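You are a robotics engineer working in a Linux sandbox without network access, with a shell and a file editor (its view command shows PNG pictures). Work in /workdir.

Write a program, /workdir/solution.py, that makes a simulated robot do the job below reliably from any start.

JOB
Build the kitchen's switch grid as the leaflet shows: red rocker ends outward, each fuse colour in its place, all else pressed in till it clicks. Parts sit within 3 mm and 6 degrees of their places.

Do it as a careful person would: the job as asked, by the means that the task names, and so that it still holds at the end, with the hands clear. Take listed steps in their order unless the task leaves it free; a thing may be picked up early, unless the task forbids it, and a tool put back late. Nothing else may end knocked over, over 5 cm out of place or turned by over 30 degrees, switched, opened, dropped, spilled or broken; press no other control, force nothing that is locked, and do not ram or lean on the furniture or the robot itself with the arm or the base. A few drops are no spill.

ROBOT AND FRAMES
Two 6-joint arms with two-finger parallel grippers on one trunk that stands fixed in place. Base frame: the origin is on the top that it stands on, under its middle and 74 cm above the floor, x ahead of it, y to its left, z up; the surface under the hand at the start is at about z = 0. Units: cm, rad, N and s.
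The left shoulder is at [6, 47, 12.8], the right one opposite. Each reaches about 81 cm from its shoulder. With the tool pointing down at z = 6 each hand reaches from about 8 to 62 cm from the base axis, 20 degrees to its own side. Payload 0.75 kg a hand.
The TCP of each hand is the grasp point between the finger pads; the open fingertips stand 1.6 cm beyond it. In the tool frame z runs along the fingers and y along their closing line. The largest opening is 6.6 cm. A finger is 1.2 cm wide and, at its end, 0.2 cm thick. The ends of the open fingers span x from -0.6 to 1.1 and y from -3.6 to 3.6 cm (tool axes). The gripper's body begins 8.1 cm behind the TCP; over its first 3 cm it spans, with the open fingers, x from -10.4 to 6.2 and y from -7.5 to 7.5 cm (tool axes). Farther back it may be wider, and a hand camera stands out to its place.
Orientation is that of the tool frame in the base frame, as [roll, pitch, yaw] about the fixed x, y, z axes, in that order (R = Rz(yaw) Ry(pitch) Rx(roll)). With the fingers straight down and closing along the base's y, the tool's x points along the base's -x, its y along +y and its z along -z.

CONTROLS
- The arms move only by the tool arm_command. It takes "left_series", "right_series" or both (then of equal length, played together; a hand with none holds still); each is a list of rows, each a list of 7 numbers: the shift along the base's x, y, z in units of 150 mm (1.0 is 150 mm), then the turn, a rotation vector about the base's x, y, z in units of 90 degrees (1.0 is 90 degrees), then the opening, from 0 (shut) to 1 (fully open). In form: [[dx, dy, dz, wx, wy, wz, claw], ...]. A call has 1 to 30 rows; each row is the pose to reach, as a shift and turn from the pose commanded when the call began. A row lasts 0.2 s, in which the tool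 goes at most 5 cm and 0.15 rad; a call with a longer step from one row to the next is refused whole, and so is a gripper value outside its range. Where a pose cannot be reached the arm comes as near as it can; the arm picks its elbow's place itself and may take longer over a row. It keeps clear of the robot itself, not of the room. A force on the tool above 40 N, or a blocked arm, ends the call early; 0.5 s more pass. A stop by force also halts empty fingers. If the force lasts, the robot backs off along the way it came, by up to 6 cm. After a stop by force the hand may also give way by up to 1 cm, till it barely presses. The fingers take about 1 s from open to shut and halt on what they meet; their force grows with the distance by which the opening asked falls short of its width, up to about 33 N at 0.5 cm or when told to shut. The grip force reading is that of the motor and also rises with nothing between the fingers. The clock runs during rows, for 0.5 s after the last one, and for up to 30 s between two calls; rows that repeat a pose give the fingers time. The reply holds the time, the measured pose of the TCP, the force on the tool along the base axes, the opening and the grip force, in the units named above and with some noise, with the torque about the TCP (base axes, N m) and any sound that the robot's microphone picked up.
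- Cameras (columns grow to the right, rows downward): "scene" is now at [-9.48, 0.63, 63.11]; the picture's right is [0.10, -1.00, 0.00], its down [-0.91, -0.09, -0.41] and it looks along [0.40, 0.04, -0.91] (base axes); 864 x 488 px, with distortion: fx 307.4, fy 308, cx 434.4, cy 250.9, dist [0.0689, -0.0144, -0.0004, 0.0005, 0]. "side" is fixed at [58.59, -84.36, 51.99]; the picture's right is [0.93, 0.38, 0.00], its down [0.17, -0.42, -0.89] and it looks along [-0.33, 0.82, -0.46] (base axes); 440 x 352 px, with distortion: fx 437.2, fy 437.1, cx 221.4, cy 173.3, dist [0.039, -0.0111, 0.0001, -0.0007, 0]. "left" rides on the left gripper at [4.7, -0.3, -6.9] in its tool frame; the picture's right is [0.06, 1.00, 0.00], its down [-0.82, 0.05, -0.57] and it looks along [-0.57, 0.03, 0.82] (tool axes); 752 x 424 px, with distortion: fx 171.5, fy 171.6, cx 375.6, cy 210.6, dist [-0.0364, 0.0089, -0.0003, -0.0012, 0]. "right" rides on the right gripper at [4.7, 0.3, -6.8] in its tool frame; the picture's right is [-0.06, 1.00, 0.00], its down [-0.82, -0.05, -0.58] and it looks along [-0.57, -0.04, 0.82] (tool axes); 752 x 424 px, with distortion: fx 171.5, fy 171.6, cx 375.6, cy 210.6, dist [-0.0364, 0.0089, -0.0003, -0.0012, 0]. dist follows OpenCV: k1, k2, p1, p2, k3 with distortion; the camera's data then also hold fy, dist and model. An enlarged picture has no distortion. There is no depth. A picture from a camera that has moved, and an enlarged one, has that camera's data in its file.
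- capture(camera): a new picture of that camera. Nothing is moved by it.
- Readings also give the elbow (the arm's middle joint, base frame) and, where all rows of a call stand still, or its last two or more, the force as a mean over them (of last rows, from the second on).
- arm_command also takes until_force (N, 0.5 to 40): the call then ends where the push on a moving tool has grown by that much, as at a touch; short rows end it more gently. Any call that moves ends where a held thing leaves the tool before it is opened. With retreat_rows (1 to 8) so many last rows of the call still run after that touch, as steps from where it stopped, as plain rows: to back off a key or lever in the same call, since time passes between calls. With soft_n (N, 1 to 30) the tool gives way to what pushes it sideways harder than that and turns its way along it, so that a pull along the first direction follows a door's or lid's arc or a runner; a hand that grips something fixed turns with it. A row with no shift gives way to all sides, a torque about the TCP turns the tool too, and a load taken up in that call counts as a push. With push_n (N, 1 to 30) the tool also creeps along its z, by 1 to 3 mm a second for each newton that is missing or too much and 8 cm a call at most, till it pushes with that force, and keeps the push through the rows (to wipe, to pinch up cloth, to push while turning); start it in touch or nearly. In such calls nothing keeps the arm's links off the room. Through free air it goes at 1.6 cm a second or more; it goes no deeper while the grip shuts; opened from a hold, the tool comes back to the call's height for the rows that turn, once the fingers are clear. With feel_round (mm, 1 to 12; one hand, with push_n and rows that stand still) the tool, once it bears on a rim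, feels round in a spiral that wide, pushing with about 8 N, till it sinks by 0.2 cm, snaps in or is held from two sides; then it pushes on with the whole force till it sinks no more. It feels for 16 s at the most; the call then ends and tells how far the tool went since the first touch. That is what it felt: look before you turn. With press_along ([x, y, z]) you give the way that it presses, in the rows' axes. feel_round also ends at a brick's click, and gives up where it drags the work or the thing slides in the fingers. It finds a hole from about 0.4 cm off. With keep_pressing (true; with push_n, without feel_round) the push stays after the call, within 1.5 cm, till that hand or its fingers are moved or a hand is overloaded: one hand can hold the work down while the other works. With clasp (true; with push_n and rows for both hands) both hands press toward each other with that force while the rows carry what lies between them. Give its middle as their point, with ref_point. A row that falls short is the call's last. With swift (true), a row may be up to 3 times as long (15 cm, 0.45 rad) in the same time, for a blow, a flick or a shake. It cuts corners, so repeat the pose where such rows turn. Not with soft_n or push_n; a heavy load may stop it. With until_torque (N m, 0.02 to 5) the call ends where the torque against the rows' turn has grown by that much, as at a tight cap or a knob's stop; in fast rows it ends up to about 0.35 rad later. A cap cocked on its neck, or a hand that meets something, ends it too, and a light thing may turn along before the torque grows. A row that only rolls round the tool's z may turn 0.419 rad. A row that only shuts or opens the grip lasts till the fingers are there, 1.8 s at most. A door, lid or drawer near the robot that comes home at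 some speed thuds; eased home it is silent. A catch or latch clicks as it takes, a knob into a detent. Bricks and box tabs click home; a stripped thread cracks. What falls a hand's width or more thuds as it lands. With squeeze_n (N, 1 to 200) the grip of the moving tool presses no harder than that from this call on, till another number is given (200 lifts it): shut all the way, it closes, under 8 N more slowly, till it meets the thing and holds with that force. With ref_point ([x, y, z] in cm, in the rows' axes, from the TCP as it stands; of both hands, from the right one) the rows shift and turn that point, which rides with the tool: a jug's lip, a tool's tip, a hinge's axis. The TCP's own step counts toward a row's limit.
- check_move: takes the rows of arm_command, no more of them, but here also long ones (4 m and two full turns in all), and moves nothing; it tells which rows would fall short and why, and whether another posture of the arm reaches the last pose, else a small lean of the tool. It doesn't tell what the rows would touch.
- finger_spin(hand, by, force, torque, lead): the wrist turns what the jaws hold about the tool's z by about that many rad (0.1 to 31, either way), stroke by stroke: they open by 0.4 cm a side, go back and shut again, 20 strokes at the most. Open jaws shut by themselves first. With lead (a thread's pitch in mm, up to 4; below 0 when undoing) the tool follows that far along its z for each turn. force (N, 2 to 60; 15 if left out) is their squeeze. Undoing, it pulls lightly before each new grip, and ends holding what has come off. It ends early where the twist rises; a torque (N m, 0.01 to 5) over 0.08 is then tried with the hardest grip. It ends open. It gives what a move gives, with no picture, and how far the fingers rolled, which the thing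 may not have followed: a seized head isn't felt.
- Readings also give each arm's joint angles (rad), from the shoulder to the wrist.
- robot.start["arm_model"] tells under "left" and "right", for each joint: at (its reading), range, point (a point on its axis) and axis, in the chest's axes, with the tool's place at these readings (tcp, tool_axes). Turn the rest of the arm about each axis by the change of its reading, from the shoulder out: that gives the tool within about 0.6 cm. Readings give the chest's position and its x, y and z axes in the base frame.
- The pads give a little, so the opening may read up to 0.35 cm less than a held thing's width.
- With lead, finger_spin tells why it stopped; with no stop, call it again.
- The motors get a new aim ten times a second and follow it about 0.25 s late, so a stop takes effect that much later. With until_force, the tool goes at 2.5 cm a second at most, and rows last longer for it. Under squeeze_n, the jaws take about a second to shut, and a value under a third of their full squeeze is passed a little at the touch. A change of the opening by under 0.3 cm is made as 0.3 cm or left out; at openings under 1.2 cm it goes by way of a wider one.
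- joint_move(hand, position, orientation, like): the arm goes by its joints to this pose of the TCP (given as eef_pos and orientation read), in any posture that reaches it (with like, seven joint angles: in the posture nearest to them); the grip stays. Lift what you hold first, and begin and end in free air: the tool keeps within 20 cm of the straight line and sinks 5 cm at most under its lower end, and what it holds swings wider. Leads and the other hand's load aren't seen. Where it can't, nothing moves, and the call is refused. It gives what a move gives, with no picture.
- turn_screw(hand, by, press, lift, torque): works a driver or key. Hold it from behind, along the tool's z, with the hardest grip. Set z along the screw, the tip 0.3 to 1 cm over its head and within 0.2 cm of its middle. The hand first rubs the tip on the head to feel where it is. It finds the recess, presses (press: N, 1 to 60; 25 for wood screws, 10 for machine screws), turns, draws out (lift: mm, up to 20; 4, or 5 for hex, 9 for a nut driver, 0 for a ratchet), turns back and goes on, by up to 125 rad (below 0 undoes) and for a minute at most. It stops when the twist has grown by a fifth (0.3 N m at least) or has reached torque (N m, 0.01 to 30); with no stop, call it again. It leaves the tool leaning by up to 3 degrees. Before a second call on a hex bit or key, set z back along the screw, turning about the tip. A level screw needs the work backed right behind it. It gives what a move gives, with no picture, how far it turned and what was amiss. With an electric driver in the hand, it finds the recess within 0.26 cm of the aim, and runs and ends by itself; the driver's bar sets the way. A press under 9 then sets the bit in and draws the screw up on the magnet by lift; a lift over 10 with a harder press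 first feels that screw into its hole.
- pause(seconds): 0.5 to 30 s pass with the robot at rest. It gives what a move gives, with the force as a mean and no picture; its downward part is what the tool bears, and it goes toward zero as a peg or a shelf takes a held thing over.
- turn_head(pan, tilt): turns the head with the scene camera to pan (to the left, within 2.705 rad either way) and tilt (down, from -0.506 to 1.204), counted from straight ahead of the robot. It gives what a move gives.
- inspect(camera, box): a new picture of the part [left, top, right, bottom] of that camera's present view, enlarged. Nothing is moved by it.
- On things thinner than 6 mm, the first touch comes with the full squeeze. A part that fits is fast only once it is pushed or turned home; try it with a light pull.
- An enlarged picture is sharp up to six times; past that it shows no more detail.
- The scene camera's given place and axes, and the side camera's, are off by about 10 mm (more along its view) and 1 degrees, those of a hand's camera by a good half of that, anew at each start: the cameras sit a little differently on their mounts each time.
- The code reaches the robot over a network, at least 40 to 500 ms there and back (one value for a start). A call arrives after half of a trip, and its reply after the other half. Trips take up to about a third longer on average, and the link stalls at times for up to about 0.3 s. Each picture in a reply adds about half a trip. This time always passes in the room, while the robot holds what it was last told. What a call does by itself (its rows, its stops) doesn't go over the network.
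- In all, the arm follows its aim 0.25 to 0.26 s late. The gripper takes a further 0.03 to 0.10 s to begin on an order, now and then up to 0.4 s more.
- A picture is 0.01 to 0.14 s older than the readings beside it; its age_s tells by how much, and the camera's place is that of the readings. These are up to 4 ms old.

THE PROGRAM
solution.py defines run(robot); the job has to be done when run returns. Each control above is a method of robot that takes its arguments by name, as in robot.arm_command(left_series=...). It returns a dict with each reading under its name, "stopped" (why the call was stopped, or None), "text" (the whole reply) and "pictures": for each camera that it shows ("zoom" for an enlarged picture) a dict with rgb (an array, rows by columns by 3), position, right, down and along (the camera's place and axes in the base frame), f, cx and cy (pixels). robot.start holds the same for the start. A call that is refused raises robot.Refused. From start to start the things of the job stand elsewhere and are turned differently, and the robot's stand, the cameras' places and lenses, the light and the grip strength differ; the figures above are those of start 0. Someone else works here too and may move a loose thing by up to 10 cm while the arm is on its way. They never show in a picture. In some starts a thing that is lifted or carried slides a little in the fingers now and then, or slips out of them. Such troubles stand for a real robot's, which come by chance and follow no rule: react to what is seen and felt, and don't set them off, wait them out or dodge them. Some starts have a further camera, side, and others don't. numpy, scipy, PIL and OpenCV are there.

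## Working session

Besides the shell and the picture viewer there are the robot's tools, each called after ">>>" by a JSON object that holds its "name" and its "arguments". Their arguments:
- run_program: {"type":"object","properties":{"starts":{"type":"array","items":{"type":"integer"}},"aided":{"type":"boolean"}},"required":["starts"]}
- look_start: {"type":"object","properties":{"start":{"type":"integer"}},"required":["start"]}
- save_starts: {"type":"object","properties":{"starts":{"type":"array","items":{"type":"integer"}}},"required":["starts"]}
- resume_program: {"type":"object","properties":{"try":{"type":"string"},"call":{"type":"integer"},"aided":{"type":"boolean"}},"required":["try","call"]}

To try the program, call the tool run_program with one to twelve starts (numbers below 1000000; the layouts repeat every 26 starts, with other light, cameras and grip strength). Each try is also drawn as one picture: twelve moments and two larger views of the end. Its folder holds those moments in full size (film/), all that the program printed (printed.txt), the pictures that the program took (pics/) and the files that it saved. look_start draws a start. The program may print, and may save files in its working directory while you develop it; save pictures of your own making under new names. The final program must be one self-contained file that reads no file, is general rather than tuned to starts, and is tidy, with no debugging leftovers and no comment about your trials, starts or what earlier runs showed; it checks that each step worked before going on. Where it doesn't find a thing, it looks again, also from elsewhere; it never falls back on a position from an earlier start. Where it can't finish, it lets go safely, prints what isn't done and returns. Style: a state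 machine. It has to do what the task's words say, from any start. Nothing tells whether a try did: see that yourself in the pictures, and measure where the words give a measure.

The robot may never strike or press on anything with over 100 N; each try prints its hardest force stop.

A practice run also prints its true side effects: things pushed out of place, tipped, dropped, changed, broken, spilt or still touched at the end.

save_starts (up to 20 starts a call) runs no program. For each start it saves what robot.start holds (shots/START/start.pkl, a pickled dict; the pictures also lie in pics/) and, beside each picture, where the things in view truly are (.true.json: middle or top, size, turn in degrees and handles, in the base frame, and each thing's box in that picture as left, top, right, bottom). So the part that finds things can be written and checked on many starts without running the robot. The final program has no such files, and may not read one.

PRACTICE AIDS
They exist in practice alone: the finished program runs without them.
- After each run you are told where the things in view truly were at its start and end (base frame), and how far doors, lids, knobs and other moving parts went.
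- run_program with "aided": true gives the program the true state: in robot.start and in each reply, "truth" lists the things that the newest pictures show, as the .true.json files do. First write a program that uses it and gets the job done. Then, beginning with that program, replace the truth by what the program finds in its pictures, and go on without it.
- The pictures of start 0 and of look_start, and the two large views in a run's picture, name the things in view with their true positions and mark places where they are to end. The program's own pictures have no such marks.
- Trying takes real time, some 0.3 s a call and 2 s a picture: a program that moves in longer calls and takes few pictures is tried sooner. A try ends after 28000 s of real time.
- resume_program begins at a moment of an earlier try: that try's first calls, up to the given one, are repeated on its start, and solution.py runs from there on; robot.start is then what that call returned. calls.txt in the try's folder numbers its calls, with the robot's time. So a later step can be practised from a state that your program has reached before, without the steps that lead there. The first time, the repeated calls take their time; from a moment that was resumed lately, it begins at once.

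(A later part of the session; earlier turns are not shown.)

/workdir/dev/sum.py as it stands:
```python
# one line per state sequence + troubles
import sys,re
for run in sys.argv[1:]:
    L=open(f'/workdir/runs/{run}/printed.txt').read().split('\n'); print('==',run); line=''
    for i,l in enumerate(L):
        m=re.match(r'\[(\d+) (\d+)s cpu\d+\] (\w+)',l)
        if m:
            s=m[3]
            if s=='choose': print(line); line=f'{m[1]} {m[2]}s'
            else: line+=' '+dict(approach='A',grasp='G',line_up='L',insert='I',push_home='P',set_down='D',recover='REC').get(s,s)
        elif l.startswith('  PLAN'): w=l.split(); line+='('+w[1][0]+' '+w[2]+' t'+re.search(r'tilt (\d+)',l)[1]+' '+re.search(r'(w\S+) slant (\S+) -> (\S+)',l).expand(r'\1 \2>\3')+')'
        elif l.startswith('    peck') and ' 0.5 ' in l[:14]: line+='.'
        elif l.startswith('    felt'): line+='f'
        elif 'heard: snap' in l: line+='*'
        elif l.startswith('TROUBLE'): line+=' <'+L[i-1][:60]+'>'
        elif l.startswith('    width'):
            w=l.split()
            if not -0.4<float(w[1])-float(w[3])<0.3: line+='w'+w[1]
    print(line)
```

>>> {"name": "run_program", "arguments": {"starts": [106,107,108,109,112,113,115,116,117,119,120,121], "aided": true}}

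```text
start 106: the program ran to its end; ended at 663 s after 481 calls; force stops 1, the hardest at 46 N; side effects: none; picture: runs/022_start106/film.png
truly, at the start (base frame, cm): switch housing middle [26.0, -1.0, 3.4], turned 63.0 degrees; fuse carrier middle [23.3, -16.1, 3.0], turned 37.0 degrees; fuse carrier middle [15.6, -26.4, 0.6], turned 26.0 degrees; fuse carrier middle [21.1, -37.8, 3.0], turned -53.0 degrees; fuse carrier middle [26.1, -33.7, 3.0], turned -160.0 degrees; cable grommet middle [37.7, 35.5, 2.0], turned -151.0 degrees; cable grommet middle [28.8, 27.3, 2.0], turned 106.0 degrees; grid frame middle [40.5, 24.5, 2.5], turned -90.0 degrees; switch module middle [21.6, 15.2, 2.4], turned 58.0 degrees; fuse holder middle [35.3, -40.2, 2.0], turned -99.0 degrees; switch module middle [41.6, 11.3, 1.6], turned -94.0 degrees; fuse holder middle [29.4, -24.8, 3.0], turned -90.0 degrees; switch module middle [19.9, 34.7, 2.0], turned 173.0 degrees; fuse holder middle [34.4, -16.5, 2.4], turned 90.0 degrees; switch module middle [28.0, 37.5, 2.0], turned 100.0 degrees; fuse holder middle [28.7, -42.0, 1.8], turned -107.0 degrees
truly, at the end (base frame, cm): switch housing middle [25.9, -1.3, 3.4], turned 64.0 degrees; fuse carrier middle [26.8, -6.4, 6.8], turned 64.0 degrees; fuse carrier middle [28.1, -3.9, 6.8], turned -116.0 degrees; fuse carrier middle [29.3, -1.4, 6.8], turned -116.0 degrees; fuse carrier middle [30.5, 1.1, 6.8], turned -116.0 degrees; cable grommet middle [27.4, 1.8, 2.2], turned 123.0 degrees; cable grommet middle [24.4, -4.3, 2.2], turned 50.0 degrees; grid frame middle [25.9, -1.3, 6.0], turned 64.0 degrees; switch module middle [25.0, 3.9, 6.0], turned 64.0 degrees; fuse holder middle [29.3,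 -1.4, 5.8], turned -116.0 degrees; switch module middle [22.5, -1.2, 6.0], turned 64.0 degrees; fuse holder middle [26.8, -6.4, 5.8], turned -116.0 degrees; switch module middle [23.8, 1.4, 6.0], turned 64.0 degrees; fuse holder middle [30.5, 1.1, 5.8], turned -116.0 degrees; switch module middle [21.3, -3.7, 6.0], turned 64.0 degrees; fuse holder middle [28.1, -3.9, 5.8], turned -116.0 degrees
-1.5  0.7  6.1]
    peck [-0.7 -0.3 -1.6  0.3  0.   0.1] [0.4 2.7 6.8]
[472 650s cpu101] check_seat
    orient right  blur 4 tries 0 sup 0.54 n 173 [-0.3  0.1  0.4  0.9 -0.6  1. ]
    orient right housing blur 2 tries 0 sup 0.41 n 79 [  0.6   1.2  -0.3   0.2  -2.3 -12.6]
    housing [-0.9 -1.6  0.2 -0.   0.1  0.6]
    seat sup 0.58 q1.23 [ 0.4  0.1  1.8 -0.1  0.6  0.1]
[473 650s cpu101] press
    push 7 [-0.6 -1.2  1.7 -0.3  0.2  0.1] [ 0.2 -1.5 16.2] 0.0
    push 14 [-0.6 -1.1  1.6 -0.2  0.1  0.1] [ 0.7  0.3 21. ] 0.0
   TEXT heard: snap | stops so far: 1, the hardest at 46 N
    push 21 [-0.4 -1.   0.7 -0.4  0.1  0.1] [-1.6 -3.2 29. ] 0.0
[480 660s cpu101] choose
the switch grid is built

start 107: the program ran to its end; ended at 519 s after 389 calls; force stops 0; side effects: none; picture: runs/022_start107/film.png
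truly, at the start (base frame, cm): switch housing middle [32.9, -1.5, 3.4], turned 179.0 degrees; fuse carrier middle [24.0, -16.6, 3.0], turned 69.0 degrees; fuse carrier middle [15.0, -25.8, 1.8], turned -50.0 degrees; fuse carrier middle [25.5, -22.1, 3.0], turned -150.0 degrees; fuse carrier middle [38.2, -13.8, 0.6], turned -126.0 degrees; cable grommet middle [37.4, 35.6, 2.0], turned -155.0 degrees; cable grommet middle [30.9, 36.2, 2.0], turned -153.0 degrees; grid frame middle [36.3, 25.0, 2.5], turned -90.0 degrees; switch module middle [17.3, 35.6, 2.4], turned 90.0 degrees; fuse holder middle [15.5, -15.1, 1.8], turned 117.0 degrees; switch module middle [30.5, 10.7, 2.0], turned -86.0 degrees; fuse holder middle [31.5, -16.1, 2.4], turned 176.0 degrees; switch module middle [19.7, 29.4, 2.4], turned 114.0 degrees; fuse holder middle [24.4, -30.2, 3.0], turned -90.0 degrees; switch module middle [22.7, 14.8, 2.4], turned -73.0 degrees; fuse holder middle [28.5, -40.8, 1.9], turned -102.0 degrees
truly, at the end (base frame, cm): switch housing middle [32.9, -1.9, 3.4], turned 179.0 degrees; fuse carrier middle [31.6, 1.2, 6.8], turned -1.0 degrees; fuse carrier middle [34.4, 1.2, 6.8], turned 179.0 degrees; fuse carrier middle [37.2, 1.1, 6.8], turned 179.0 degrees; fuse carrier middle [28.8, 1.2, 6.8], turned 179.0 degrees; cable grommet middle [29.5, -1.9, 2.2], turned -142.0 degrees; cable grommet middle [36.3, -1.9, 2.2], turned -155.0 degrees; grid frame middle [32.9, -1.9, 6.0], turned 179.0 degrees; switch module middle [34.3, -5.0, 6.0], turned 180.0 degrees; fuse holder middle [37.2, 1.1, 5.8], turned 179.0 degrees; switch module middle [28.7, -4.9, 6.0], turned 180.0 degrees; fuse holder middle [31.6, 1.2, 5.8], turned -1.0 degrees; switch module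 middle [37.1, -5.0, 6.0], turned 179.0 degrees; fuse holder middle [28.8, 1.2, 5.8], turned 179.0 degrees; switch module middle [31.5, -5.0, 6.0], turned 179.0 degrees; fuse holder middle [34.4, 1.2, 5.8], turned -1.0 degrees
5]
    peck [ 0.8 -0.4  0.6  0.7 -0.5 -0. ] [ 0.8  1.6 11.4]
    peck [ 0.1 -0.9  0.5  0.4 -0.3  0. ] [ 0.4  0.9 11.7]
[381 508s cpu84] check_seat
    orient right  blur 4 tries 0 sup 0.76 n 231 [-0.4 -0.2  0.9  1.6 -1.5  1.8]
    orient right housing blur 3 tries 0 sup 0.46 n 82 [ 0.2  3.  -0.2  0.7 -0.6 -4.8]
    housing [-0.2 -3.2  0.1 -0.1  0.   0.3]
    seat sup 0.54 q1.19 [-0.1  0.6  2.  -0.4 -0.1  0.2]
[382 508s cpu84] press
    push 7 [-1.2 -1.1  1.3 -0.   0.1  0. ] [-0.1  1.4 14.5] 0.0
    push 14 [-1.2 -0.9  1.1 -0.1  0.2  0. ] [-3.6 -7.9 18.3] 0.0
   TEXT heard: snap
    push 21 [-1.3 -1.1  0.1 -0.3  0.3  0. ] [-1.1 -2.2 29.9] 0.0
[388 516s cpu84] choose
the switch grid is built

start 108: the program ran to its end; ended at 566 s after 454 calls; force stops 0; side effects: none; picture: runs/022_start108/film.png
truly, at the start (base frame, cm): switch housing middle [31.3, 3.3, 3.4], turned -87.0 degrees; fuse carrier middle [16.4, -11.3, 3.0], turned -141.0 degrees; fuse carrier middle [24.6, -39.3, 0.6], turned 132.0 degrees; fuse carrier middle [12.0, -28.4, 0.6], turned 56.0 degrees; fuse carrier middle [33.3, -32.4, 3.0], turned -151.0 degrees; cable grommet middle [15.0, 21.0, 1.3], turned 94.0 degrees; cable grommet middle [20.6, 32.9, 2.0], turned -22.0 degrees; grid frame middle [35.8, 30.5, 2.5], turned -93.0 degrees; switch module middle [19.4, 39.2, 2.4], turned 159.0 degrees; fuse holder middle [33.0, -9.6, 1.9], turned 80.0 degrees; switch module middle [33.3, 41.8, 2.4], turned -149.0 degrees; fuse holder middle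 [15.6, -35.6, 1.8], turned -151.0 degrees; switch module middle [29.8, 17.7, 1.9], turned -82.0 degrees; fuse holder middle [23.4, -27.2, 2.4], turned 35.0 degrees; switch module middle [27.2, 41.9, 2.4], turned -167.0 degrees; fuse holder middle [23.1, -12.4, 2.4], turned 172.0 degrees
truly, at the end (base frame, cm): switch housing middle [31.3, 3.3, 3.4], turned -87.0 degrees; fuse carrier middle [28.2, 1.8, 6.8], turned 93.0 degrees; fuse carrier middle [28.1, 4.6, 6.8], turned -87.0 degrees; fuse carrier middle [27.9, 7.4, 6.8], turned -87.0 degrees; fuse carrier middle [28.3, -1.0, 6.8], turned -88.0 degrees; cable grommet middle [31.4, -0.1, 2.2], turned 158.0 degrees; cable grommet middle [31.1, 6.7, 2.2], turned -43.0 degrees; grid frame middle [31.3, 3.3, 6.0], turned -87.0 degrees; switch module middle [34.4, 2.0, 6.0], turned -87.0 degrees; fuse holder middle [28.1, 4.6, 5.8], turned -88.0 degrees; switch module middle [34.2, 7.6, 6.0], turned -87.0 degrees; fuse holder middle [28.0, 7.4, 5.8], turned -87.0 degrees; switch module middle [34.6, -0.8, 6.0], turned -87.0 degrees; fuse holder middle [28.2, 1.8, 5.8], turned -87.0 degrees; switch module middle [34.3, 4.9, 6.0], turned -87.0 degrees; fuse holder middle [28.4, -1.0, 5.8], turned -87.0 degrees
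r [-0.2 -0.7 -3.4 -0.1  0.3 -0.1]
[444 551s cpu85] lay_plate
    peck [-0.2 -0.3 -1.8  0.   0.2  0. ] [-0.3 -0.3  4.6]
[446 555s cpu85] check_seat
    orient right  blur 3 tries 0 sup 0.64 n 238 [-0.3  0.1  0.9  1.3 -0.3 -0.4]
    orient right housing blur 2 tries 0 sup 0.42 n 80 [ 0.1 -0.3 -0.5 -0.4  0.2  3.2]
    housing [-0.1  0.2  0.3  0.  -0.  -0.2]
    seat sup 0.54 q1.13 [ 0.7 -0.3  1.3 -0.4  0.1 -0. ]
[447 555s cpu85] press
    push 7 [-0.6 -2.2  1.2 -0.2  0.1  0.3] [-1.2 -0.6  9.1] 0.0
    push 14 [-0.4 -2.1  0.9 -0.5  0.2 -0. ] [-3.7 -7.7 16.8] 0.0
   TEXT heard: snap
    push 21 [-0.8 -2.1 -0.  -0.5  0.3  0. ] [-0.7 -0.8 25.8] 0.0
[453 563s cpu85] choose
the switch grid is built

start 109: the program ran to its end; ended at 625 s after 437 calls; force stops 0; side effects: none; picture: runs/022_start109/film.png
truly, at the start (base frame, cm): switch housing middle [28.8, 4.1, 3.4], turned -92.0 degrees; fuse carrier middle [23.1, -25.5, 3.0], turned -169.0 degrees; fuse carrier middle [14.9, -18.3, 1.8], turned 27.0 degrees; fuse carrier middle [29.5, -33.4, 3.0], turned 2.0 degrees; fuse carrier middle [11.2, -21.9, 0.6], turned -6.0 degrees; cable grommet middle [17.5, 19.1, 2.0], turned 44.0 degrees; cable grommet middle [16.8, 24.2, 2.0], turned 52.0 degrees; grid frame middle [34.6, 28.8, 2.5], turned -89.0 degrees; switch module middle [20.3, 30.4, 2.4], turned 94.0 degrees; fuse holder middle [24.4, -14.4, 3.0], turned -90.0 degrees; switch module middle [33.7, 41.6, 2.0], turned 82.0 degrees; fuse holder middle [14.1, -29.0, 1.7], turned -177.0 degrees; switch module middle [34.8, 18.1, 2.4], turned 63.0 degrees; fuse holder middle [33.6, -9.2, 1.8], turned 106.0 degrees; switch module middle [23.5, 20.4, 3.2], turned -89.0 degrees; fuse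 holder middle [22.8, -31.2, 2.4], turned 156.0 degrees
truly, at the end (base frame, cm): switch housing middle [29.7, 3.2, 3.4], turned -95.0 degrees; fuse carrier middle [26.5, 2.0, 6.8], turned -95.0 degrees; fuse carrier middle [26.7, 4.8, 6.8], turned 85.0 degrees; fuse carrier middle [27.0, 7.6, 6.8], turned 86.0 degrees; fuse carrier middle [26.3, -0.8, 6.8], turned -96.0 degrees; cable grommet middle [30.0, 6.5, 2.2], turned 41.0 degrees; cable grommet middle [29.4, -0.2, 2.2], turned 47.0 degrees; grid frame middle [29.7, 3.2, 6.0], turned -95.0 degrees; switch module middle [32.9, 4.3, 6.0], turned -95.0 degrees; fuse holder middle [26.5, 2.0, 5.8], turned -95.0 degrees; switch module middle [32.4, -1.3, 6.0], turned -95.0 degrees; fuse holder middle [26.7, 4.8, 5.8], turned -95.0 degrees; switch module middle [33.2, 7.1, 6.0], turned -95.0 degrees; fuse holder middle [27.0, 7.6, 5.8], turned -94.0 degrees; switch module middle [32.7, 1.5, 6.0], turned -95.0 degrees; fuse holder middle [26.3, -0.8, 5.8], turned -95.0 degrees
w plate [ 0.96 -0.97  0.11 -0.    0.   -0.07] 0.6 463
[423 596s cpu77] choose
[423 596s cpu77] look_closer
    orient left  blur 4 tries 0 sup 0.43 n 127 [0.8 0.6 0.7 0.6 0.4 1.7]
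    orient left  blur 4 tries 0 sup 0.50 n 121 [ 0.4  1.1  0.6 -2.2 -0.7  1.1]
    turned 0.44
    examine 2 plate sup [0.49 0.25 0.26] [ 1.1  0.4 -1.1 -0.2 -0.2  0.2]
[428 610s cpu78] press
    push 7 [ 0.1  1.4  1.6  0.2 -0.2 -0.2] [ 0.3 -0.2 15.6] 0.0
    push 14 [ 0.1  1.3  1.6  0.2 -0.2 -0.2] [-2.   5.8 19.2] 0.0
    push 21 [ 0.2  1.4  1.5  0.3 -0.2 -0.2] [-2.1  5.4 29. ] 0.0
   TEXT heard: snap
    push 26 [-0.3  1.4  0.7  0.4 -0.1 -0.2] [-1.1  3.6 38.6] 0.0
[436 622s cpu78] choose
the switch grid is built

start 112: the program ran to its end; ended at 487 s after 390 calls; force stops 0; side effects: none; picture: runs/022_start112/film.png
truly, at the start (base frame, cm): switch housing middle [29.7, 4.7, 3.4], turned -1.0 degrees; fuse carrier middle [22.5, -29.3, 3.0], turned 9.0 degrees; fuse carrier middle [16.1, -14.7, 3.0], turned -91.0 degrees; fuse carrier middle [31.9, -10.3, 1.8], turned 23.0 degrees; fuse carrier middle [20.0, -15.7, 3.0], turned 31.0 degrees; cable grommet middle [21.1, 36.8, 2.0], turned 79.0 degrees; cable grommet middle [22.2, 28.0, 2.0], turned -89.0 degrees; grid frame middle [35.5, 29.5, 2.5], turned -90.0 degrees; switch module middle [14.7, 28.0, 2.0], turned 170.0 degrees; fuse holder middle [20.8, -20.3, 2.4], turned -112.0 degrees; switch module middle [24.2, 32.2, 3.2], turned -90.0 degrees; fuse holder middle [31.7, -36.2, 1.7], turned -91.0 degrees; switch module middle [18.4, 20.6, 2.4], turned 31.0 degrees; fuse holder middle [21.6, -25.5, 3.0], turned -91.0 degrees; switch module middle [32.6, 42.6, 1.9], turned 72.0 degrees; fuse holder middle [23.7, -33.7, 2.4], turned -91.0 degrees
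truly, at the end (base frame, cm): switch housing middle [29.7, 4.6, 3.4], turned -1.0 degrees; fuse carrier middle [25.4, 1.6, 6.8], turned -1.0 degrees; fuse carrier middle [28.2, 1.6, 6.8], turned 179.0 degrees; fuse carrier middle [31.0, 1.5, 6.8], turned -1.0 degrees; fuse carrier middle [33.9, 1.5, 6.8], turned -1.0 degrees; cable grommet middle [26.3, 4.7, 2.2], turned 62.0 degrees; cable grommet middle [33.1, 4.6, 2.2], turned -31.0 degrees; grid frame middle [29.7, 4.6, 6.0], turned -1.0 degrees; switch module middle [28.3, 7.7, 6.0], turned -1.0 degrees; fuse holder middle [31.0, 1.5, 5.8], turned 179.0 degrees; switch module middle [33.9, 7.6, 6.0], turned -1.0 degrees; fuse holder middle [33.8, 1.5, 5.8], turned -1.0 degrees; switch module middle [31.2, 7.7, 6.0], turned -1.0 degrees; fuse holder middle [28.2, 1.6, 5.8], turned 179.0 degrees; switch module middle [25.5, 7.8, 6.0], turned -1.0 degrees; fuse holder middle [25.4, 1.6, 5.8], turned 179.0 degrees
   peck [ 0.5  0.2  0.5  0.2 -0.4  0. ] [ 0.4  1.5 10.5]
[381 474s cpu67] check_seat
    orient right  blur 4 tries 0 sup 0.69 n 369 [ 0.6  0.5  0.8  0.4 -1.4 -3.5]
    orient right housing blur 3 tries 0 sup 0.51 n 77 [-0.3 -0.1 -0.6 -3.1 -0.2  4.3]
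    housing [-0.   0.4  0.2  0.1 -0.  -0.2]
    seat sup 0.58 q1.21 [ 0.3 -0.1  1.4 -0.2 -0.4  0.5]
[382 474s cpu67] press
    push 7 [-0.9 -2.3  1.8 -0.2  0.  -0.1] [2.5 5.1 9.4] 0.0
    push 14 [-1.  -2.   1.5 -0.   0.1 -0.1] [-1.4 -6.4 17.1] 0.0
    push 21 [-1.1 -1.8  1.  -0.2  0.2 -0.1] [-1.9 -4.6 23.6] 0.0
   TEXT heard: snap
    push 28 [-1.5 -1.6  0.4 -0.3  0.3 -0.1] [-0.7 -4.3 33. ] 0.0
[389 484s cpu67] choose
the switch grid is built

start 113: the program ran to its end; ended at 566 s after 446 calls; force stops 0; side effects: none; picture: runs/022_start113/film.png
truly, at the start (base frame, cm): switch housing middle [31.6, 3.2, 3.4], turned -88.0 degrees; fuse carrier middle [47.5, -6.0, 0.6], turned 64.0 degrees; fuse carrier middle [25.6, -9.2, 0.6], turned -49.0 degrees; fuse carrier middle [32.3, -35.0, 1.8], turned 39.0 degrees; fuse carrier middle [24.7, -40.1, 0.6], turned 65.0 degrees; cable grommet middle [29.7, 26.4, 2.0], turned 124.0 degrees; cable grommet middle [26.0, 32.2, 2.0], turned 38.0 degrees; grid frame middle [40.5, 29.5, 2.5], turned -90.0 degrees; switch module middle [38.0, 43.7, 2.0], turned 95.0 degrees; fuse holder middle [30.5, -10.1, 2.1], turned 82.0 degrees; switch module middle [19.4, 17.8, 1.9], turned -136.0 degrees; fuse holder middle [29.4, -19.8, 3.0], turned -90.0 degrees; switch module middle [40.0, 16.5, 2.0], turned -101.0 degrees; fuse holder middle [29.4, -25.2, 3.0], turned -90.0 degrees; switch module middle [28.2, 16.4, 2.0], turned -109.0 degrees; fuse holder middle [36.1, -7.7, 1.8], turned 96.0 degrees
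truly, at the end (base frame, cm): switch housing middle [31.5, 3.3, 3.4], turned -88.0 degrees; fuse carrier middle [28.3, 7.4, 6.8], turned 92.0 degrees; fuse carrier middle [28.4, 4.6, 6.8], turned -88.0 degrees; fuse carrier middle [28.5, 1.7, 6.8], turned -88.0 degrees; fuse carrier middle [28.6, -1.0, 6.8], turned -88.0 degrees; cable grommet middle [31.7, -0.1, 2.2], turned 96.0 degrees; cable grommet middle [31.4, 6.7, 2.2], turned 25.0 degrees; grid frame middle [31.5, 3.3, 6.0], turned -88.0 degrees; switch module middle [34.7, 2.0, 6.0], turned -88.0 degrees; fuse holder middle [28.3, 7.4, 5.8], turned -88.0 degrees; switch module middle [34.4, 7.6, 6.0], turned -88.0 degrees; fuse holder middle [28.5, 1.8, 5.8], turned -88.0 degrees; switch module middle [34.8, -0.8, 6.0], turned -88.0 degrees; fuse holder middle [28.6, -1.0, 5.8], turned -88.0 degrees; switch module middle [34.6, 4.8, 6.0], turned -88.0 degrees; fuse holder middle [28.4, 4.6, 5.8], turned 92.0 degrees
over [-0.   0.3 -4.9 -0.4  0.2 -0.3]
[434 548s cpu82] lay_plate
    peck [-0.4  0.3 -1.7  0.3 -0.1 -0.2] [4.  5.  6.1]
[436 552s cpu82] check_seat
    orient right  blur 3 tries 0 sup 0.52 n 149 [ 0.7  0.6 -1.8  1.  -8.2 -2.7]
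    orient right housing blur 2 tries 5 sup 0.45 n 86 [ 0.2 -0.5  0.9 -0.6  3.9  3.4]
    housing [ 0.2  0.4 -0.6  0.  -0.  -0.2]
    seat sup 0.59 q1.20 [-0.3 -0.4  1.2 -0.2 -0.3 -0.1]
[437 552s cpu83] press
    push 7 [-0.2 -1.6  1.8 -0.2 -0.1 -0.1] [ 1.4  3.  11.4] 0.0
    push 14 [-0.1 -1.5  1.5 -0.4  0.1  0.1] [-3.6 -6.7 16.6] 0.0
   TEXT heard: snap
    push 21 [-0.5 -1.9  0.1 -0.4 -0.   0.1] [ 3.7  6.6 27.7] 0.0
[445 563s cpu83] choose
the switch grid is built

start 115: the program ran to its end; ended at 656 s after 490 calls; force stops 0; side effects: none; picture: runs/022_start115/film.png
truly, at the start (base frame, cm): switch housing middle [23.9, -0.9, 3.4], turned -174.0 degrees; fuse carrier middle [23.8, -30.2, 3.0], turned -90.0 degrees; fuse carrier middle [46.3, -10.5, 0.6], turned -31.0 degrees; fuse carrier middle [21.1, -36.8, 3.0], turned -157.0 degrees; fuse carrier middle [27.1, -44.9, 0.6], turned 50.0 degrees; cable grommet middle [21.4, 33.0, 2.0], turned -127.0 degrees; cable grommet middle [39.2, 37.1, 1.3], turned 173.0 degrees; grid frame middle [40.5, 24.5, 2.5], turned -90.0 degrees; switch module middle [28.4, 35.6, 2.4], turned -145.0 degrees; fuse holder middle [30.0, -16.4, 2.4], turned 161.0 degrees; switch module middle [29.2, 27.2, 3.2], turned -90.0 degrees; fuse holder middle [29.4, -24.8, 3.0], turned -90.0 degrees; switch module middle [39.7, 11.4, 1.7], turned -90.0 degrees; fuse holder middle [19.0, -29.6, 1.2], turned 2.0 degrees; switch module middle [22.6, 16.6, 2.4], turned -21.0 degrees; fuse holder middle [42.2, -14.6, 2.0], turned 98.0 degrees
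truly, at the end (base frame, cm): switch housing middle [23.6, -2.4, 3.4], turned -175.0 degrees; fuse carrier middle [21.9, 0.6, 6.8], turned -175.0 degrees; fuse carrier middle [24.7, 0.8, 6.8], turned -176.0 degrees; fuse carrier middle [27.5, 1.1, 6.8], turned 5.0 degrees; fuse carrier middle [19.1, 0.3, 6.8], turned -175.0 degrees; cable grommet middle [27.0, -2.1, 2.2], turned -98.0 degrees; cable grommet middle [20.2, -2.6, 2.2], turned -33.0 degrees; grid frame middle [23.6, -2.4, 6.0], turned -175.0 degrees; switch module middle [25.3, -5.3, 6.0], turned -175.0 degrees; fuse holder middle [27.5, 1.1, 5.8], turned 5.0 degrees; switch module middle [19.7, -5.8, 6.0], turned -175.0 degrees; fuse holder middle [24.7, 0.9, 5.8], turned -176.0 degrees; switch module middle [28.1, -5.1, 6.0], turned -175.0 degrees; fuse holder middle [19.1, 0.4, 5.8], turned -175.0 degrees; switch module middle [22.5, -5.6, 6.0], turned -175.0 degrees; fuse holder middle [21.9, 0.6, 5.8], turned -175.0 degrees
-0.3 -0.1] [ 0.4  1.4 11.8]
   TEXT the right tool went since the first touch: [0.17, 0.02, -0.28]
    felt [ 1.4  1.1 -2.2  0.3 -0.3 -0.3] [ -3.9 -10.   10.2]
[479 641s cpu135] check_seat
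    orient right  blur 3 tries 0 sup 0.49 n 154 [-0.2 -0.5 -1.1 -6.9  1.9 -1.1]
    orient right housing blur 3 tries 5 sup 0.21 n 67 [-0.8 -1.7 -0.6  2.1  0.5 26.5]
    seat sup 0.24 q0.86 [ 1.1 -0.6  0.3 -0.8  0.6 -0.1]
[480 641s cpu136] press
    push 7 [-0.2 -0.8  1.7 -0.2 -0.1 -0.1] [-0.5 -1.  18.2] 0.0
    push 14 [-0.1 -0.8  1.2 -0.2 -0.1 -0.1] [-1.3 -4.1 21.2] 0.0
   TEXT heard: snap
    push 21 [-0.4 -1.4  0.4 -0.2  0.2 -0.1] [ 0.3  1.  33.7] 0.0
[488 651s cpu136] choose
the switch grid is built

start 116: the program ran to its end; ended at 645 s after 417 calls; force stops 0; side effects: none; picture: runs/022_start116/film.png
truly, at the start (base frame, cm): switch housing middle [25.7, -1.4, 3.4], turned 176.0 degrees; fuse carrier middle [31.4, -18.2, 3.0], turned -153.0 degrees; fuse carrier middle [38.0, -37.3, 3.0], turned 8.0 degrees; fuse carrier middle [15.6, -37.3, 0.6], turned -124.0 degrees; fuse carrier middle [27.3, -29.8, 3.0], turned 134.0 degrees; cable grommet middle [21.5, 28.3, 2.0], turned 86.0 degrees; cable grommet middle [19.9, 34.2, 1.0], turned 100.0 degrees; grid frame middle [40.5, 24.5, 2.5], turned -90.0 degrees; switch module middle [35.7, 13.6, 2.4], turned -9.0 degrees; fuse holder middle [41.0, -14.8, 2.0], turned 85.0 degrees; switch module middle [22.6, 15.6, 2.4], turned -136.0 degrees; fuse holder middle [29.4, -24.8, 3.0], turned -90.0 degrees; switch module middle [29.2, 21.8, 3.2], turned -90.0 degrees; fuse holder middle [28.7, -41.1, 1.2], turned 93.0 degrees; switch module middle [25.0, 33.8, 2.4], turned -20.0 degrees; fuse holder middle [29.4, -35.6, 3.0], turned -90.0 degrees
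truly, at the end (base frame, cm): switch housing middle [25.8, -2.1, 3.4], turned 176.0 degrees; fuse carrier middle [24.6, 1.1, 6.8], turned 176.0 degrees; fuse carrier middle [27.4, 0.9, 6.8], turned -2.0 degrees; fuse carrier middle [30.2, 0.7, 6.8], turned -4.0 degrees; fuse carrier middle [21.8, 1.2, 6.8], turned 176.0 degrees; cable grommet middle [22.4, -1.9, 2.2], turned 108.0 degrees; cable grommet middle [29.2, -2.3, 2.2], turned -25.0 degrees; grid frame middle [25.8, -2.1, 6.0], turned 176.0 degrees; switch module middle [27.0, -5.3, 6.0], turned 177.0 degrees; fuse holder middle [30.2, 0.7, 5.8], turned -4.0 degrees; switch module middle [21.4, -5.0, 6.0], turned 177.0 degrees; fuse holder middle [27.4, 0.9, 5.8], turned 176.0 degrees; switch module middle [24.2, -5.1, 6.0], turned 176.0 degrees; fuse holder middle [21.8, 1.2, 5.8], turned 177.0 degrees; switch module middle [29.8, -5.5, 6.0], turned 176.0 degrees; fuse holder middle [24.6, 1.1, 5.8], turned 176.0 degrees
ing [ 0.17 -0.74  0.    0.    0.    0.01] 0.4 131
  follow plate [ 0.2  -0.68  0.02 -0.    0.    0.02] 0.52 406
[403 616s cpu83] choose
[403 616s cpu83] look_closer
    orient right  blur 4 tries 0 sup 0.45 n 114 [-0.  -0.2  0.2  0.4  0.9 -0.7]
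    orient right  blur 4 tries 0 sup 0.42 n 106 [ 0.4 -0.3  0.5  1.4  1.3 -1.3]
    turned 0.5
    examine 2 plate sup [0.55 0.3  0.31] [-0.1 -0.3 -0.6  0.4 -0.3 -0. ]
[407 628s cpu84] press
    push 7 [-0.5 -0.5  2.   0.2 -0.1  0. ] [ 1.1  1.4 17.5] 0.0
    push 14 [-0.5 -0.4  1.9  0.3 -0.1 -0. ] [-2.7 -5.6 19.3] 0.0
   TEXT heard: snap
    push 21 [-0.5 -0.4  1.   0.1 -0.  -0. ] [-3.  -6.6 30.3] 0.0
[415 640s cpu84] choose
the switch grid is built

start 117: the program ran to its end; ended at 762 s after 499 calls; force stops 0; side effects: none; picture: runs/022_start117/film.png
truly, at the start (base frame, cm): switch housing middle [24.3, 7.3, 3.4], turned -179.0 degrees; fuse carrier middle [42.0, -28.2, 3.0], turned 25.0 degrees; fuse carrier middle [20.2, -19.4, 1.8], turned 170.0 degrees; fuse carrier middle [34.0, -3.3, 0.6], turned 107.0 degrees; fuse carrier middle [44.0, -6.2, 3.0], turned 145.0 degrees; cable grommet middle [23.7, 24.8, 2.0], turned -36.0 degrees; cable grommet middle [28.7, 30.6, 2.0], turned 180.0 degrees; grid frame middle [40.5, 34.5, 2.5], turned -90.0 degrees; switch module middle [19.9, 33.5, 2.0], turned 172.0 degrees; fuse holder middle [19.3, -28.5, 1.9], turned 180.0 degrees; switch module middle [28.2, 47.4, 2.0], turned 80.0 degrees; fuse holder middle [29.4, -14.8, 3.0], turned -90.0 degrees; switch module middle [30.5, 21.7, 2.0], turned -82.0 degrees; fuse holder middle [32.7, -31.0, 1.8], turned -91.0 degrees; switch module middle [22.0, 42.8, 2.4], turned 139.0 degrees; fuse holder middle [27.7, -25.6, 2.4], turned -179.0 degrees
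truly, at the end (base frame, cm): switch housing middle [24.1, 7.0, 3.4], turned -179.0 degrees; fuse carrier middle [22.7, 10.0, 6.8], turned 1.0 degrees; fuse carrier middle [25.5, 10.1, 6.8], turned -179.0 degrees; fuse carrier middle [28.2, 10.1, 6.8], turned 1.0 degrees; fuse carrier middle [19.9, 10.0, 6.8], turned 1.0 degrees; cable grommet middle [27.5, 7.0, 2.2], turned -5.0 degrees; cable grommet middle [20.7, 6.9, 2.2], turned -165.0 degrees; grid frame middle [24.1, 7.0, 6.0], turned -179.0 degrees; switch module middle [25.6, 3.9, 6.0], turned -179.0 degrees; fuse holder middle [19.8, 10.0, 5.8], turned 1.0 degrees; switch module middle [22.7, 3.8, 6.0], turned -179.0 degrees; fuse holder middle [28.2, 10.1, 5.8], turned 1.0 degrees; switch module middle [19.9, 3.8, 6.0], turned -179.0 degrees; fuse holder middle [25.4, 10.1, 5.8], turned 1.0 degrees; switch module middle [28.3, 3.9, 6.0], turned -179.0 degrees; fuse holder middle [22.6, 10.1, 5.8], turned 1.0 degrees
.6]
    peck [ 1.2  0.7  0.2  0.9 -0.3 -0.1] [2.8 4.7 7.6]
    peck [-0.2 -0.8 -0.4  0.4 -0.2 -0.2] [ 2.9  1.3 10.7]
[490 747s cpu106] check_seat
    orient right  blur 4 tries 0 sup 0.87 n 91 [-0.  -0.   0.  -0.2 -0.7 -1.3]
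    orient right housing blur 3 tries 5 sup 0.41 n 81 [ 2.7  4.3  0.2  3.4  0.9 11.9]
    housing [-1.7 -4.8 -0.2 -0.1  0.1 -0.6]
    seat sup 0.65 q1.29 [-0.2 -0.7  2.1  0.2 -0.3  0.6]
[491 747s cpu107] press
    push 7 [ 0.3 -1.7  1.3 -0.2  0.2 -0.1] [ 1.   4.4 11.8] 0.0
    push 14 [ 0.4 -1.3  1.2 -0.2  0.1 -0.2] [-2.8 -9.6 20. ] 0.0
   TEXT heard: snap
    push 21 [ 0.8 -1.7  0.3 -0.4  0.1 -0.2] [-0.3 -3.1 28. ] 0.0
[497 757s cpu107] choose
the switch grid is built

start 119: the program ran to its end; ended at 477 s after 393 calls; force stops 0; side effects: none; picture: runs/022_start119/film.png
truly, at the start (base frame, cm): switch housing middle [29.2, 8.4, 3.4], turned -135.0 degrees; fuse carrier middle [37.6, -7.5, 3.0], turned 86.0 degrees; fuse carrier middle [21.2, -10.2, 3.0], turned -160.0 degrees; fuse carrier middle [39.9, -28.5, 3.0], turned -130.0 degrees; fuse carrier middle [41.2, -7.5, 3.0], turned -37.0 degrees; cable grommet middle [21.4, 24.8, 2.0], turned 163.0 degrees; cable grommet middle [24.1, 36.3, 2.0], turned 149.0 degrees; grid frame middle [40.5, 34.5, 2.5], turned -90.0 degrees; switch module middle [29.2, 42.6, 3.2], turned -90.0 degrees; fuse holder middle [29.4, -9.4, 3.0], turned -90.0 degrees; switch module middle [20.1, 42.6, 2.1], turned 173.0 degrees; fuse holder middle [29.7, -18.2, 2.4], turned 98.0 degrees; switch module middle [29.3, 27.9, 2.4], turned -44.0 degrees; fuse holder middle [19.0, -25.7, 1.7], turned 174.0 degrees; switch module middle [30.2, 36.7, 2.4], turned -174.0 degrees; fuse holder middle [27.4, -24.8, 2.4], turned -164.0 degrees
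truly, at the end (base frame, cm): switch housing middle [29.2, 8.4, 3.4], turned -134.0 degrees; fuse carrier middle [26.0, 9.5, 6.8], turned 46.0 degrees; fuse carrier middle [28.0, 11.6, 6.8], turned -134.0 degrees; fuse carrier middle [29.9, 13.5, 6.8], turned 46.0 degrees; fuse carrier middle [24.1, 7.5, 6.8], turned 46.0 degrees; cable grommet middle [31.6, 10.8, 2.2], turned 104.0 degrees; cable grommet middle [26.9, 5.9, 2.2], turned 75.0 degrees; grid frame middle [29.2, 8.4, 6.0], turned -134.0 degrees; switch module middle [28.6, 3.2, 6.0], turned -133.0 degrees; fuse holder middle [24.1, 7.5, 5.8], turned -134.0 degrees; switch module middle [30.5, 5.2, 6.0], turned -134.0 degrees; fuse holder middle [28.0, 11.5, 5.8], turned -134.0 degrees; switch module middle [32.4, 7.2, 6.0], turned -134.0 degrees; fuse holder middle [29.9, 13.6, 5.8], turned -134.0 degrees; switch module middle [34.4, 9.2, 6.0], turned -134.0 degrees; fuse holder middle [26.0, 9.5, 5.8], turned -134.0 degrees
   peck [ 0.5 -0.   0.4  0.2 -0.1  0.1] [2.  5.4 7. ]
[381 460s cpu74] check_seat
    orient right  blur 3 tries 0 sup 0.68 n 273 [ 0.4 -0.2  0.6  1.9  4.2 -0.1]
    orient right housing blur 2 tries 0 sup 0.44 n 77 [-1.6 -0.1 -0.2 -0.3 -0.8 -5.3]
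    housing [ 1.3  0.5  0.1  0.  -0.   0.3]
    seat sup 0.55 q1.16 [-0.1 -0.3  1.4  0.3 -0.2  0.5]
[382 460s cpu74] press
    push 7 [-2.1 -2.2  1.7 -0.4  0.1  0.3] [ 1.1  2.7 13.1] 0.0
    push 14 [-1.9 -2.3  1.5 -0.5  0.1  0.3] [-3.4 -6.2 16.9] 0.0
    push 21 [-1.8 -2.4  0.9 -0.5  0.1  0.3] [ 0.1  1.3 23.8] 0.0
   TEXT heard: snap
    push 28 [-1.8 -3.   0.2 -0.6  0.1  0.2] [-2.4 -6.3 34. ] 0.0
[391 473s cpu74] choose
the switch grid is built

start 120: the program ran to its end; ended at 766 s after 511 calls; force stops 0; side effects: none; picture: runs/022_start120/film.png
truly, at the start (base frame, cm): switch housing middle [33.3, 8.3, 3.4], turned -89.0 degrees; fuse carrier middle [32.5, -2.9, 0.6], turned 159.0 degrees; fuse carrier middle [46.5, -0.3, 0.6], turned 75.0 degrees; fuse carrier middle [20.4, -34.1, 0.6], turned -134.0 degrees; fuse carrier middle [44.1, -4.9, 0.9], turned 77.0 degrees; cable grommet middle [20.2, 37.5, 1.2], turned -72.0 degrees; cable grommet middle [43.3, 23.7, 2.0], turned -179.0 degrees; grid frame middle [40.5, 34.5, 2.5], turned -90.0 degrees; switch module middle [21.3, 23.2, 2.3], turned -136.0 degrees; fuse holder middle [39.2, -28.7, 2.3], turned -91.0 degrees; switch module middle [28.6, 47.6, 1.9], turned 80.0 degrees; fuse holder middle [26.0, -4.2, 1.7], turned 91.0 degrees; switch module middle [20.2, 42.9, 2.2], turned -173.0 degrees; fuse holder middle [19.2, -20.0, 1.6], turned -175.0 degrees; switch module middle [34.0, 21.2, 1.6], turned -88.0 degrees; fuse holder middle [27.2, -28.9, 2.4], turned -167.0 degrees
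truly, at the end (base frame, cm): switch housing middle [33.3, 8.3, 3.4], turned -89.0 degrees; fuse carrier middle [30.1, 12.5, 6.8], turned -88.0 degrees; fuse carrier middle [30.1, 9.7, 6.8], turned 91.0 degrees; fuse carrier middle [30.2, 6.9, 6.8], turned 91.0 degrees; fuse carrier middle [30.3, 4.0, 6.8], turned 91.0 degrees; cable grommet middle [33.4, 4.9, 2.2], turned 142.0 degrees; cable grommet middle [33.2, 11.7, 2.2], turned 152.0 degrees; grid frame middle [33.3, 8.3, 6.0], turned -89.0 degrees; switch module middle [36.5, 4.2, 6.0], turned -89.0 degrees; fuse holder middle [30.2, 6.9, 5.8], turned -89.0 degrees; switch module middle [36.3, 12.6, 6.0], turned -89.0 degrees; fuse holder middle [30.2, 9.7, 5.8], turned -89.0 degrees; switch module middle [36.4, 9.8, 6.0], turned -89.0 degrees; fuse holder middle [30.1, 12.5, 5.8], turned -89.0 degrees; switch module middle [36.4, 7.0, 6.0], turned -89.0 degrees; fuse holder middle [30.3, 4.1, 5.8], turned -89.0 degrees
r [ 0.6 -0.2 -4.  -0.1  0.  -0.5]
[501 748s cpu108] lay_plate
    peck [ 0.1 -0.1 -1.4 -0.   0.1  0. ] [4.  6.8 4.4]
[503 752s cpu108] check_seat
    orient right  blur 4 tries 0 sup 0.44 n 70 [-0.  -0.2  0.2  0.4  0.  -1.1]
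    orient right housing blur 4 tries 0 sup 0.43 n 83 [-0.4 -0.2  0.1  0.5  0.1 -0.9]
    housing [ 0.4  0.2 -0.  -0.  -0.   0. ]
    seat sup 0.47 q1.03 [-0.7 -0.1  1.1 -0.2 -0.2 -0.1]
[504 752s cpu108] press
    push 7 [-1.1 -1.7  2.4 -0.4  0.3  0.2] [-3.1 -8.1 12.7] 0.0
    push 14 [-1.1 -1.7  2.1 -0.5  0.3  0.3] [-1.8 -2.4 20.6] 0.0
   TEXT heard: snap
    push 21 [-1.1 -2.1  1.2 -0.7  0.3  0.3] [ 2.3  2.7 31.5] 0.0
[510 763s cpu108] choose
the switch grid is built

start 121: the program ran to its end; ended at 437 s after 358 calls; force stops 0; side effects: none; picture: runs/022_start121/film.png
truly, at the start (base frame, cm): switch housing middle [25.5, 0.3, 3.4], turned 174.0 degrees; fuse carrier middle [40.3, -13.0, 0.6], turned -129.0 degrees; fuse carrier middle [24.0, -44.7, 0.6], turned -13.0 degrees; fuse carrier middle [23.8, -35.6, 3.0], turned -90.0 degrees; fuse carrier middle [35.7, -14.9, 1.8], turned 76.0 degrees; cable grommet middle [22.1, 14.6, 2.0], turned 94.0 degrees; cable grommet middle [21.2, 33.8, 2.0], turned -97.0 degrees; grid frame middle [38.7, 24.9, 2.5], turned -85.0 degrees; switch module middle [26.7, 32.0, 3.2], turned -85.0 degrees; fuse holder middle [23.1, -14.9, 1.8], turned 86.0 degrees; switch module middle [39.2, 14.2, 2.4], turned -69.0 degrees; fuse holder middle [29.4, -24.8, 3.0], turned -90.0 degrees; switch module middle [25.3, 25.7, 2.4], turned -124.0 degrees; fuse holder middle [44.3, -16.1, 2.4], turned -31.0 degrees; switch module middle [36.7, 37.7, 1.9], turned 105.0 degrees; fuse holder middle [29.8, -41.9, 1.8], turned -88.0 degrees
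truly, at the end (base frame, cm): switch housing middle [25.5, 0.4, 3.4], turned 174.0 degrees; fuse carrier middle [29.9, 3.1, 6.8], turned -6.0 degrees; fuse carrier middle [27.2, 3.3, 6.8], turned 174.0 degrees; fuse carrier middle [24.4, 3.6, 6.8], turned 174.0 degrees; fuse carrier middle [21.6, 3.9, 6.8], turned -7.0 degrees; cable grommet middle [22.1, 0.8, 2.2], turned 102.0 degrees; cable grommet middle [28.8, 0.0, 2.2], turned -77.0 degrees; grid frame middle [25.5, 0.4, 6.0], turned 174.0 degrees; switch module middle [20.9, -2.3, 6.0], turned 174.0 degrees; fuse holder middle [30.0, 3.0, 5.8], turned 174.0 degrees; switch module middle [23.7, -2.5, 6.0], turned 174.0 degrees; fuse holder middle [24.4, 3.6, 5.8], turned 174.0 degrees; switch module middle [26.5, -2.8, 6.0], turned 174.0 degrees; fuse holder middle [27.2, 3.3, 5.8], turned -6.0 degrees; switch module middle [29.3, -3.2, 6.0], turned 174.0 degrees; fuse holder middle [21.6, 3.9, 5.8], turned 174.0 degrees
r [-0.9 -1.1  4.1  0.4 -0.   0.2]
[347 421s cpu73] lay_plate
    peck [-0.3 -0.2  0.3  0.4 -0.2  0.2] [ 0.5  0.7 12.2]
[349 425s cpu73] check_seat
    orient right  blur 3 tries 0 sup 0.85 n 124 [-0.3 -0.4  0.  -0.3 -0.7  0.9]
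    orient right housing blur 2 tries 0 sup 0.45 n 75 [ 0.2 -0.1  0.1  0.9 -0.3  0.9]
    housing [-0.2 -0.1 -0.1 -0.   0.  -0. ]
    seat sup 0.56 q1.19 [-0.  -0.1  1.5  0.2  0.3 -0.1]
[350 425s cpu73] press
    push 7 [ 0.2 -0.7  1.6  0.1 -0.2 -0.3] [ 0.5 -0.7 16.4] 0.0
    push 14 [ 0.3 -0.6  1.6  0.1 -0.2 -0.3] [-2.9 -6.9 19.7] 0.0
   TEXT heard: snap
    push 21 [ 0.1 -1.4  0.4 -0.2 -0.1 -0.1] [-2.5 -7.  28. ] 0.0
[357 434s cpu73] choose
the switch grid is built
```

```bash
cd /workdir; python dev/sum.py $(cd runs; ls -d 022_*) | cut -c1-260 | grep -v '^[0-9]* [0-9]*s A([a-z0-9 .>-]*) G \(D\|L I\.* P\*\|L I\.* P check_seat\|L lay_plate check_seat press\*\)$' | grep -v '^ begin calibrate$\|^[0-9]* [0-9]*s$'
```

```text
== 022_start106
211 304s A(r holder t0 w2.5 0>0) look_closer <look_closer: the holder is not where it was> REC
231 322s A(r holder t0 w2.5 0>0) G L I... L I.. P*
346 482s A(r brown t0 w1.4 -14>-14) G L replan(r brown t0 w1.4 -15>-15) D
371 518s A(r black t85 w2.0 -29>56) A(r black t0 w2.0 7>7) G L I.. P check_seat
402 558s A(r red t86 w2.0 -30>56) G <grasp: the right arm was hindered: stopped in row 1 (right h> REC
419 573s A(r red t86 w2.0 37>-49) look_closer A(r red t86 w2.0 -23>63) G D
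== 022_start107
160 224s A(r switch t0 w3.4 -7>-7) G L I... L I.. P*
249 330s A(r holder t86 w4.6 37>-49) look_closer A(r holder t86 w4.6 37>-49) G D
== 022_start108
31 49s A(l grommet t0 w2.6 0>0) A(l grommet t0 w2.6 0>0) A(l grommet t0 w2.6 0>0) G L I. P*
50 71s A(l grommet t74 w2.6 -39>35) look_closer A(l grommet t71 w2.6 57>-14) G L I... P*
144 187s A(l switch t86 w4.6 37>-49) look_closer A(l switch t86 w4.6 37>-49) G D
309 392s A(l holder t0 w2.5 0>0) G L I... L replan(l holder t0 w2.5 11>11) L I. P*
== 022_start109
31 54s A(l grommet t0 w2.6 0>0) G L I... L I. P*
55 85s A(l grommet t0 w2.6 0>0) G L I...* P
72 107s A(l frame t0 w2.1 0>0) G L I.. P L I. P*
160 228s A(l switch t0 w3.4 0>0) G L I... L I. P*
389 555s A(r plate t0 w3.4 0>0) G L lay_plate check_seat <check_seat: the plate is not to be seen in its seat> REC
423 596s look_closer press*
== 022_start112
94 120s A(l switch t52 w3.4 -39>14)(l switch t54 w3.4 -33>21) G L I... L I. P*
265 336s A(r holder t0 w2.5 7>7)(r holder t0 w2.5 6>7) G L I... P*
299 374s A(r black t0 w2.0 0>0) A(r black t85 w2.0 -29>56) G D
343 429s A(r brown t0 w2.0 7>7)(r brown t0 w2.0 7>7) G L I. P check_seat
== 022_start113
58 82s A(l frame t0 w2.1 0>0) G L I. P L I. P*
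377 475s A(r brown t85 w2.3 22>22) Gw1.57 D
388 492s A(r brown t86 w2.0 -37>49) look_closer A(r brown t85 w2.0 -36>49) G D
== 022_start115
31 50s A(l grommet t0 w2.6 0>0)(l grommet t0 w2.6 0>0) Gw0.00
38 61s A(l grommet t0 w2.6 0>0) look_closer <look_closer: the grommet is not where it was> REC
72 119s A(l grommet t95 w2.6 -39>56) look_closer A(l grommet t90 w2.6 -41>49) G D
137 199s A(l switch t68 w3.4 47>-21) look_closer A(l switch t69 w3.4 41>-27) G L I. P*
190 265s A(l switch t0 w3.4 0>0) G L <line_up: the left arm was hindered: stopped in row 9 (left h> REC search
211 285s look_closer A(r switch t28 w3.4 -28>0) G L I. P*
368 492s A(r red t86 w2.0 37>-49) look_closer A(r red t86 w2.0 37>-49) G D
434 573s A(r plate t0 w3.4 0>0) G L lay_plate check_seat
452 592s look_closer A(r plate t0 w3.4 0>0) G L lay_platef check_seat press*
== 022_start116
46 81s A(l grommet t19 w2.6 -8>-27) look_closer A(l grommet t20 w2.6 8>-14) G L I.. P*
110 178s A(r switch t0 w3.4 0>0) G L I... L I. P*
376 579s A(r plate t0 w3.4 0>0) G L lay_plate check_seat <check_seat: the plate is not to be seen in its seat> REC
403 616s look_closer press*
== 022_start117
139 208s A(l switch t96 w4.6 -38>63) G <grasp: the left arm was hindered: out of reach> REC
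153 220s A(l switch t97 w4.6 50>-49) look_closer A(l switch t97 w4.6 51>-49) G D
266 406s A(r holder t86 w2.5 -23>63) G D <set_down: the right arm was hindered: stopped in row 5 (righ> REC
381 578s A(r black t0 w1.4 13>14) G
386 586s A(l black t0 w2.0 -20>-21) look_closer A(l black t0 w2.0 -20>-21) G L replan(l black t0 w2.0 -42>-42) D replan(l black t0 w2.0 -23>-23) D
436 664s A(l brown t85 w2.0 36>-49) look_closer A(l brown t85 w2.0 36>-49) G D
== 022_start119
232 290s A(l holder t0 w2.5 0>0)(l holder t0 w2.5 0>0) G L I... P*
== 022_start120
45 78s A(l grommet t61 w2.6 -21>29) look_closer A(l grommet t62 w2.6 25>-25) G D
60 105s A(l grommet t89 w2.6 47>-42) look_closer A(l grommet t93 w2.6 51>-42) G D
106 168s A(l switch t55 w3.4 -41>14)(l switch t68 w3.4 -40>27) G L I. P*
196 300s A(r holder t67 w2.5 39>-28) look_closer A(r holder t68 w2.5 -33>35) G L I. P*
292 447s A(l holder t0 w2.5 0>0) G L I... L replan(l holder t0 w2.5 13>13) L I. P*
333 500s A(r brown t85 w2.0 -36>49) G D replan(r brown t86 w2.0 -37>49) D replan(r brown t86 w2.0 -37>49) D
365 544s A(r brown t86 w3.6 4>4) G
371 556s A(l brown t86 w3.6 -4>-4) look_closer A(l brown t85 w3.6 -4>-4) G D
411 618s A(r red t85 w2.6 17>17) Gw1.52 D
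422 636s A(r red t86 w2.0 -37>49)(r red t86 w2.0 -30>56) G D
== 022_start121
59 84s A(l frame t0 w2.1 0>0) G L I. P L I. P*
212 258s A(r holder t86 w2.5 37>-49) look_closer A(l holder t86 w4.6 51>-35) G D
```

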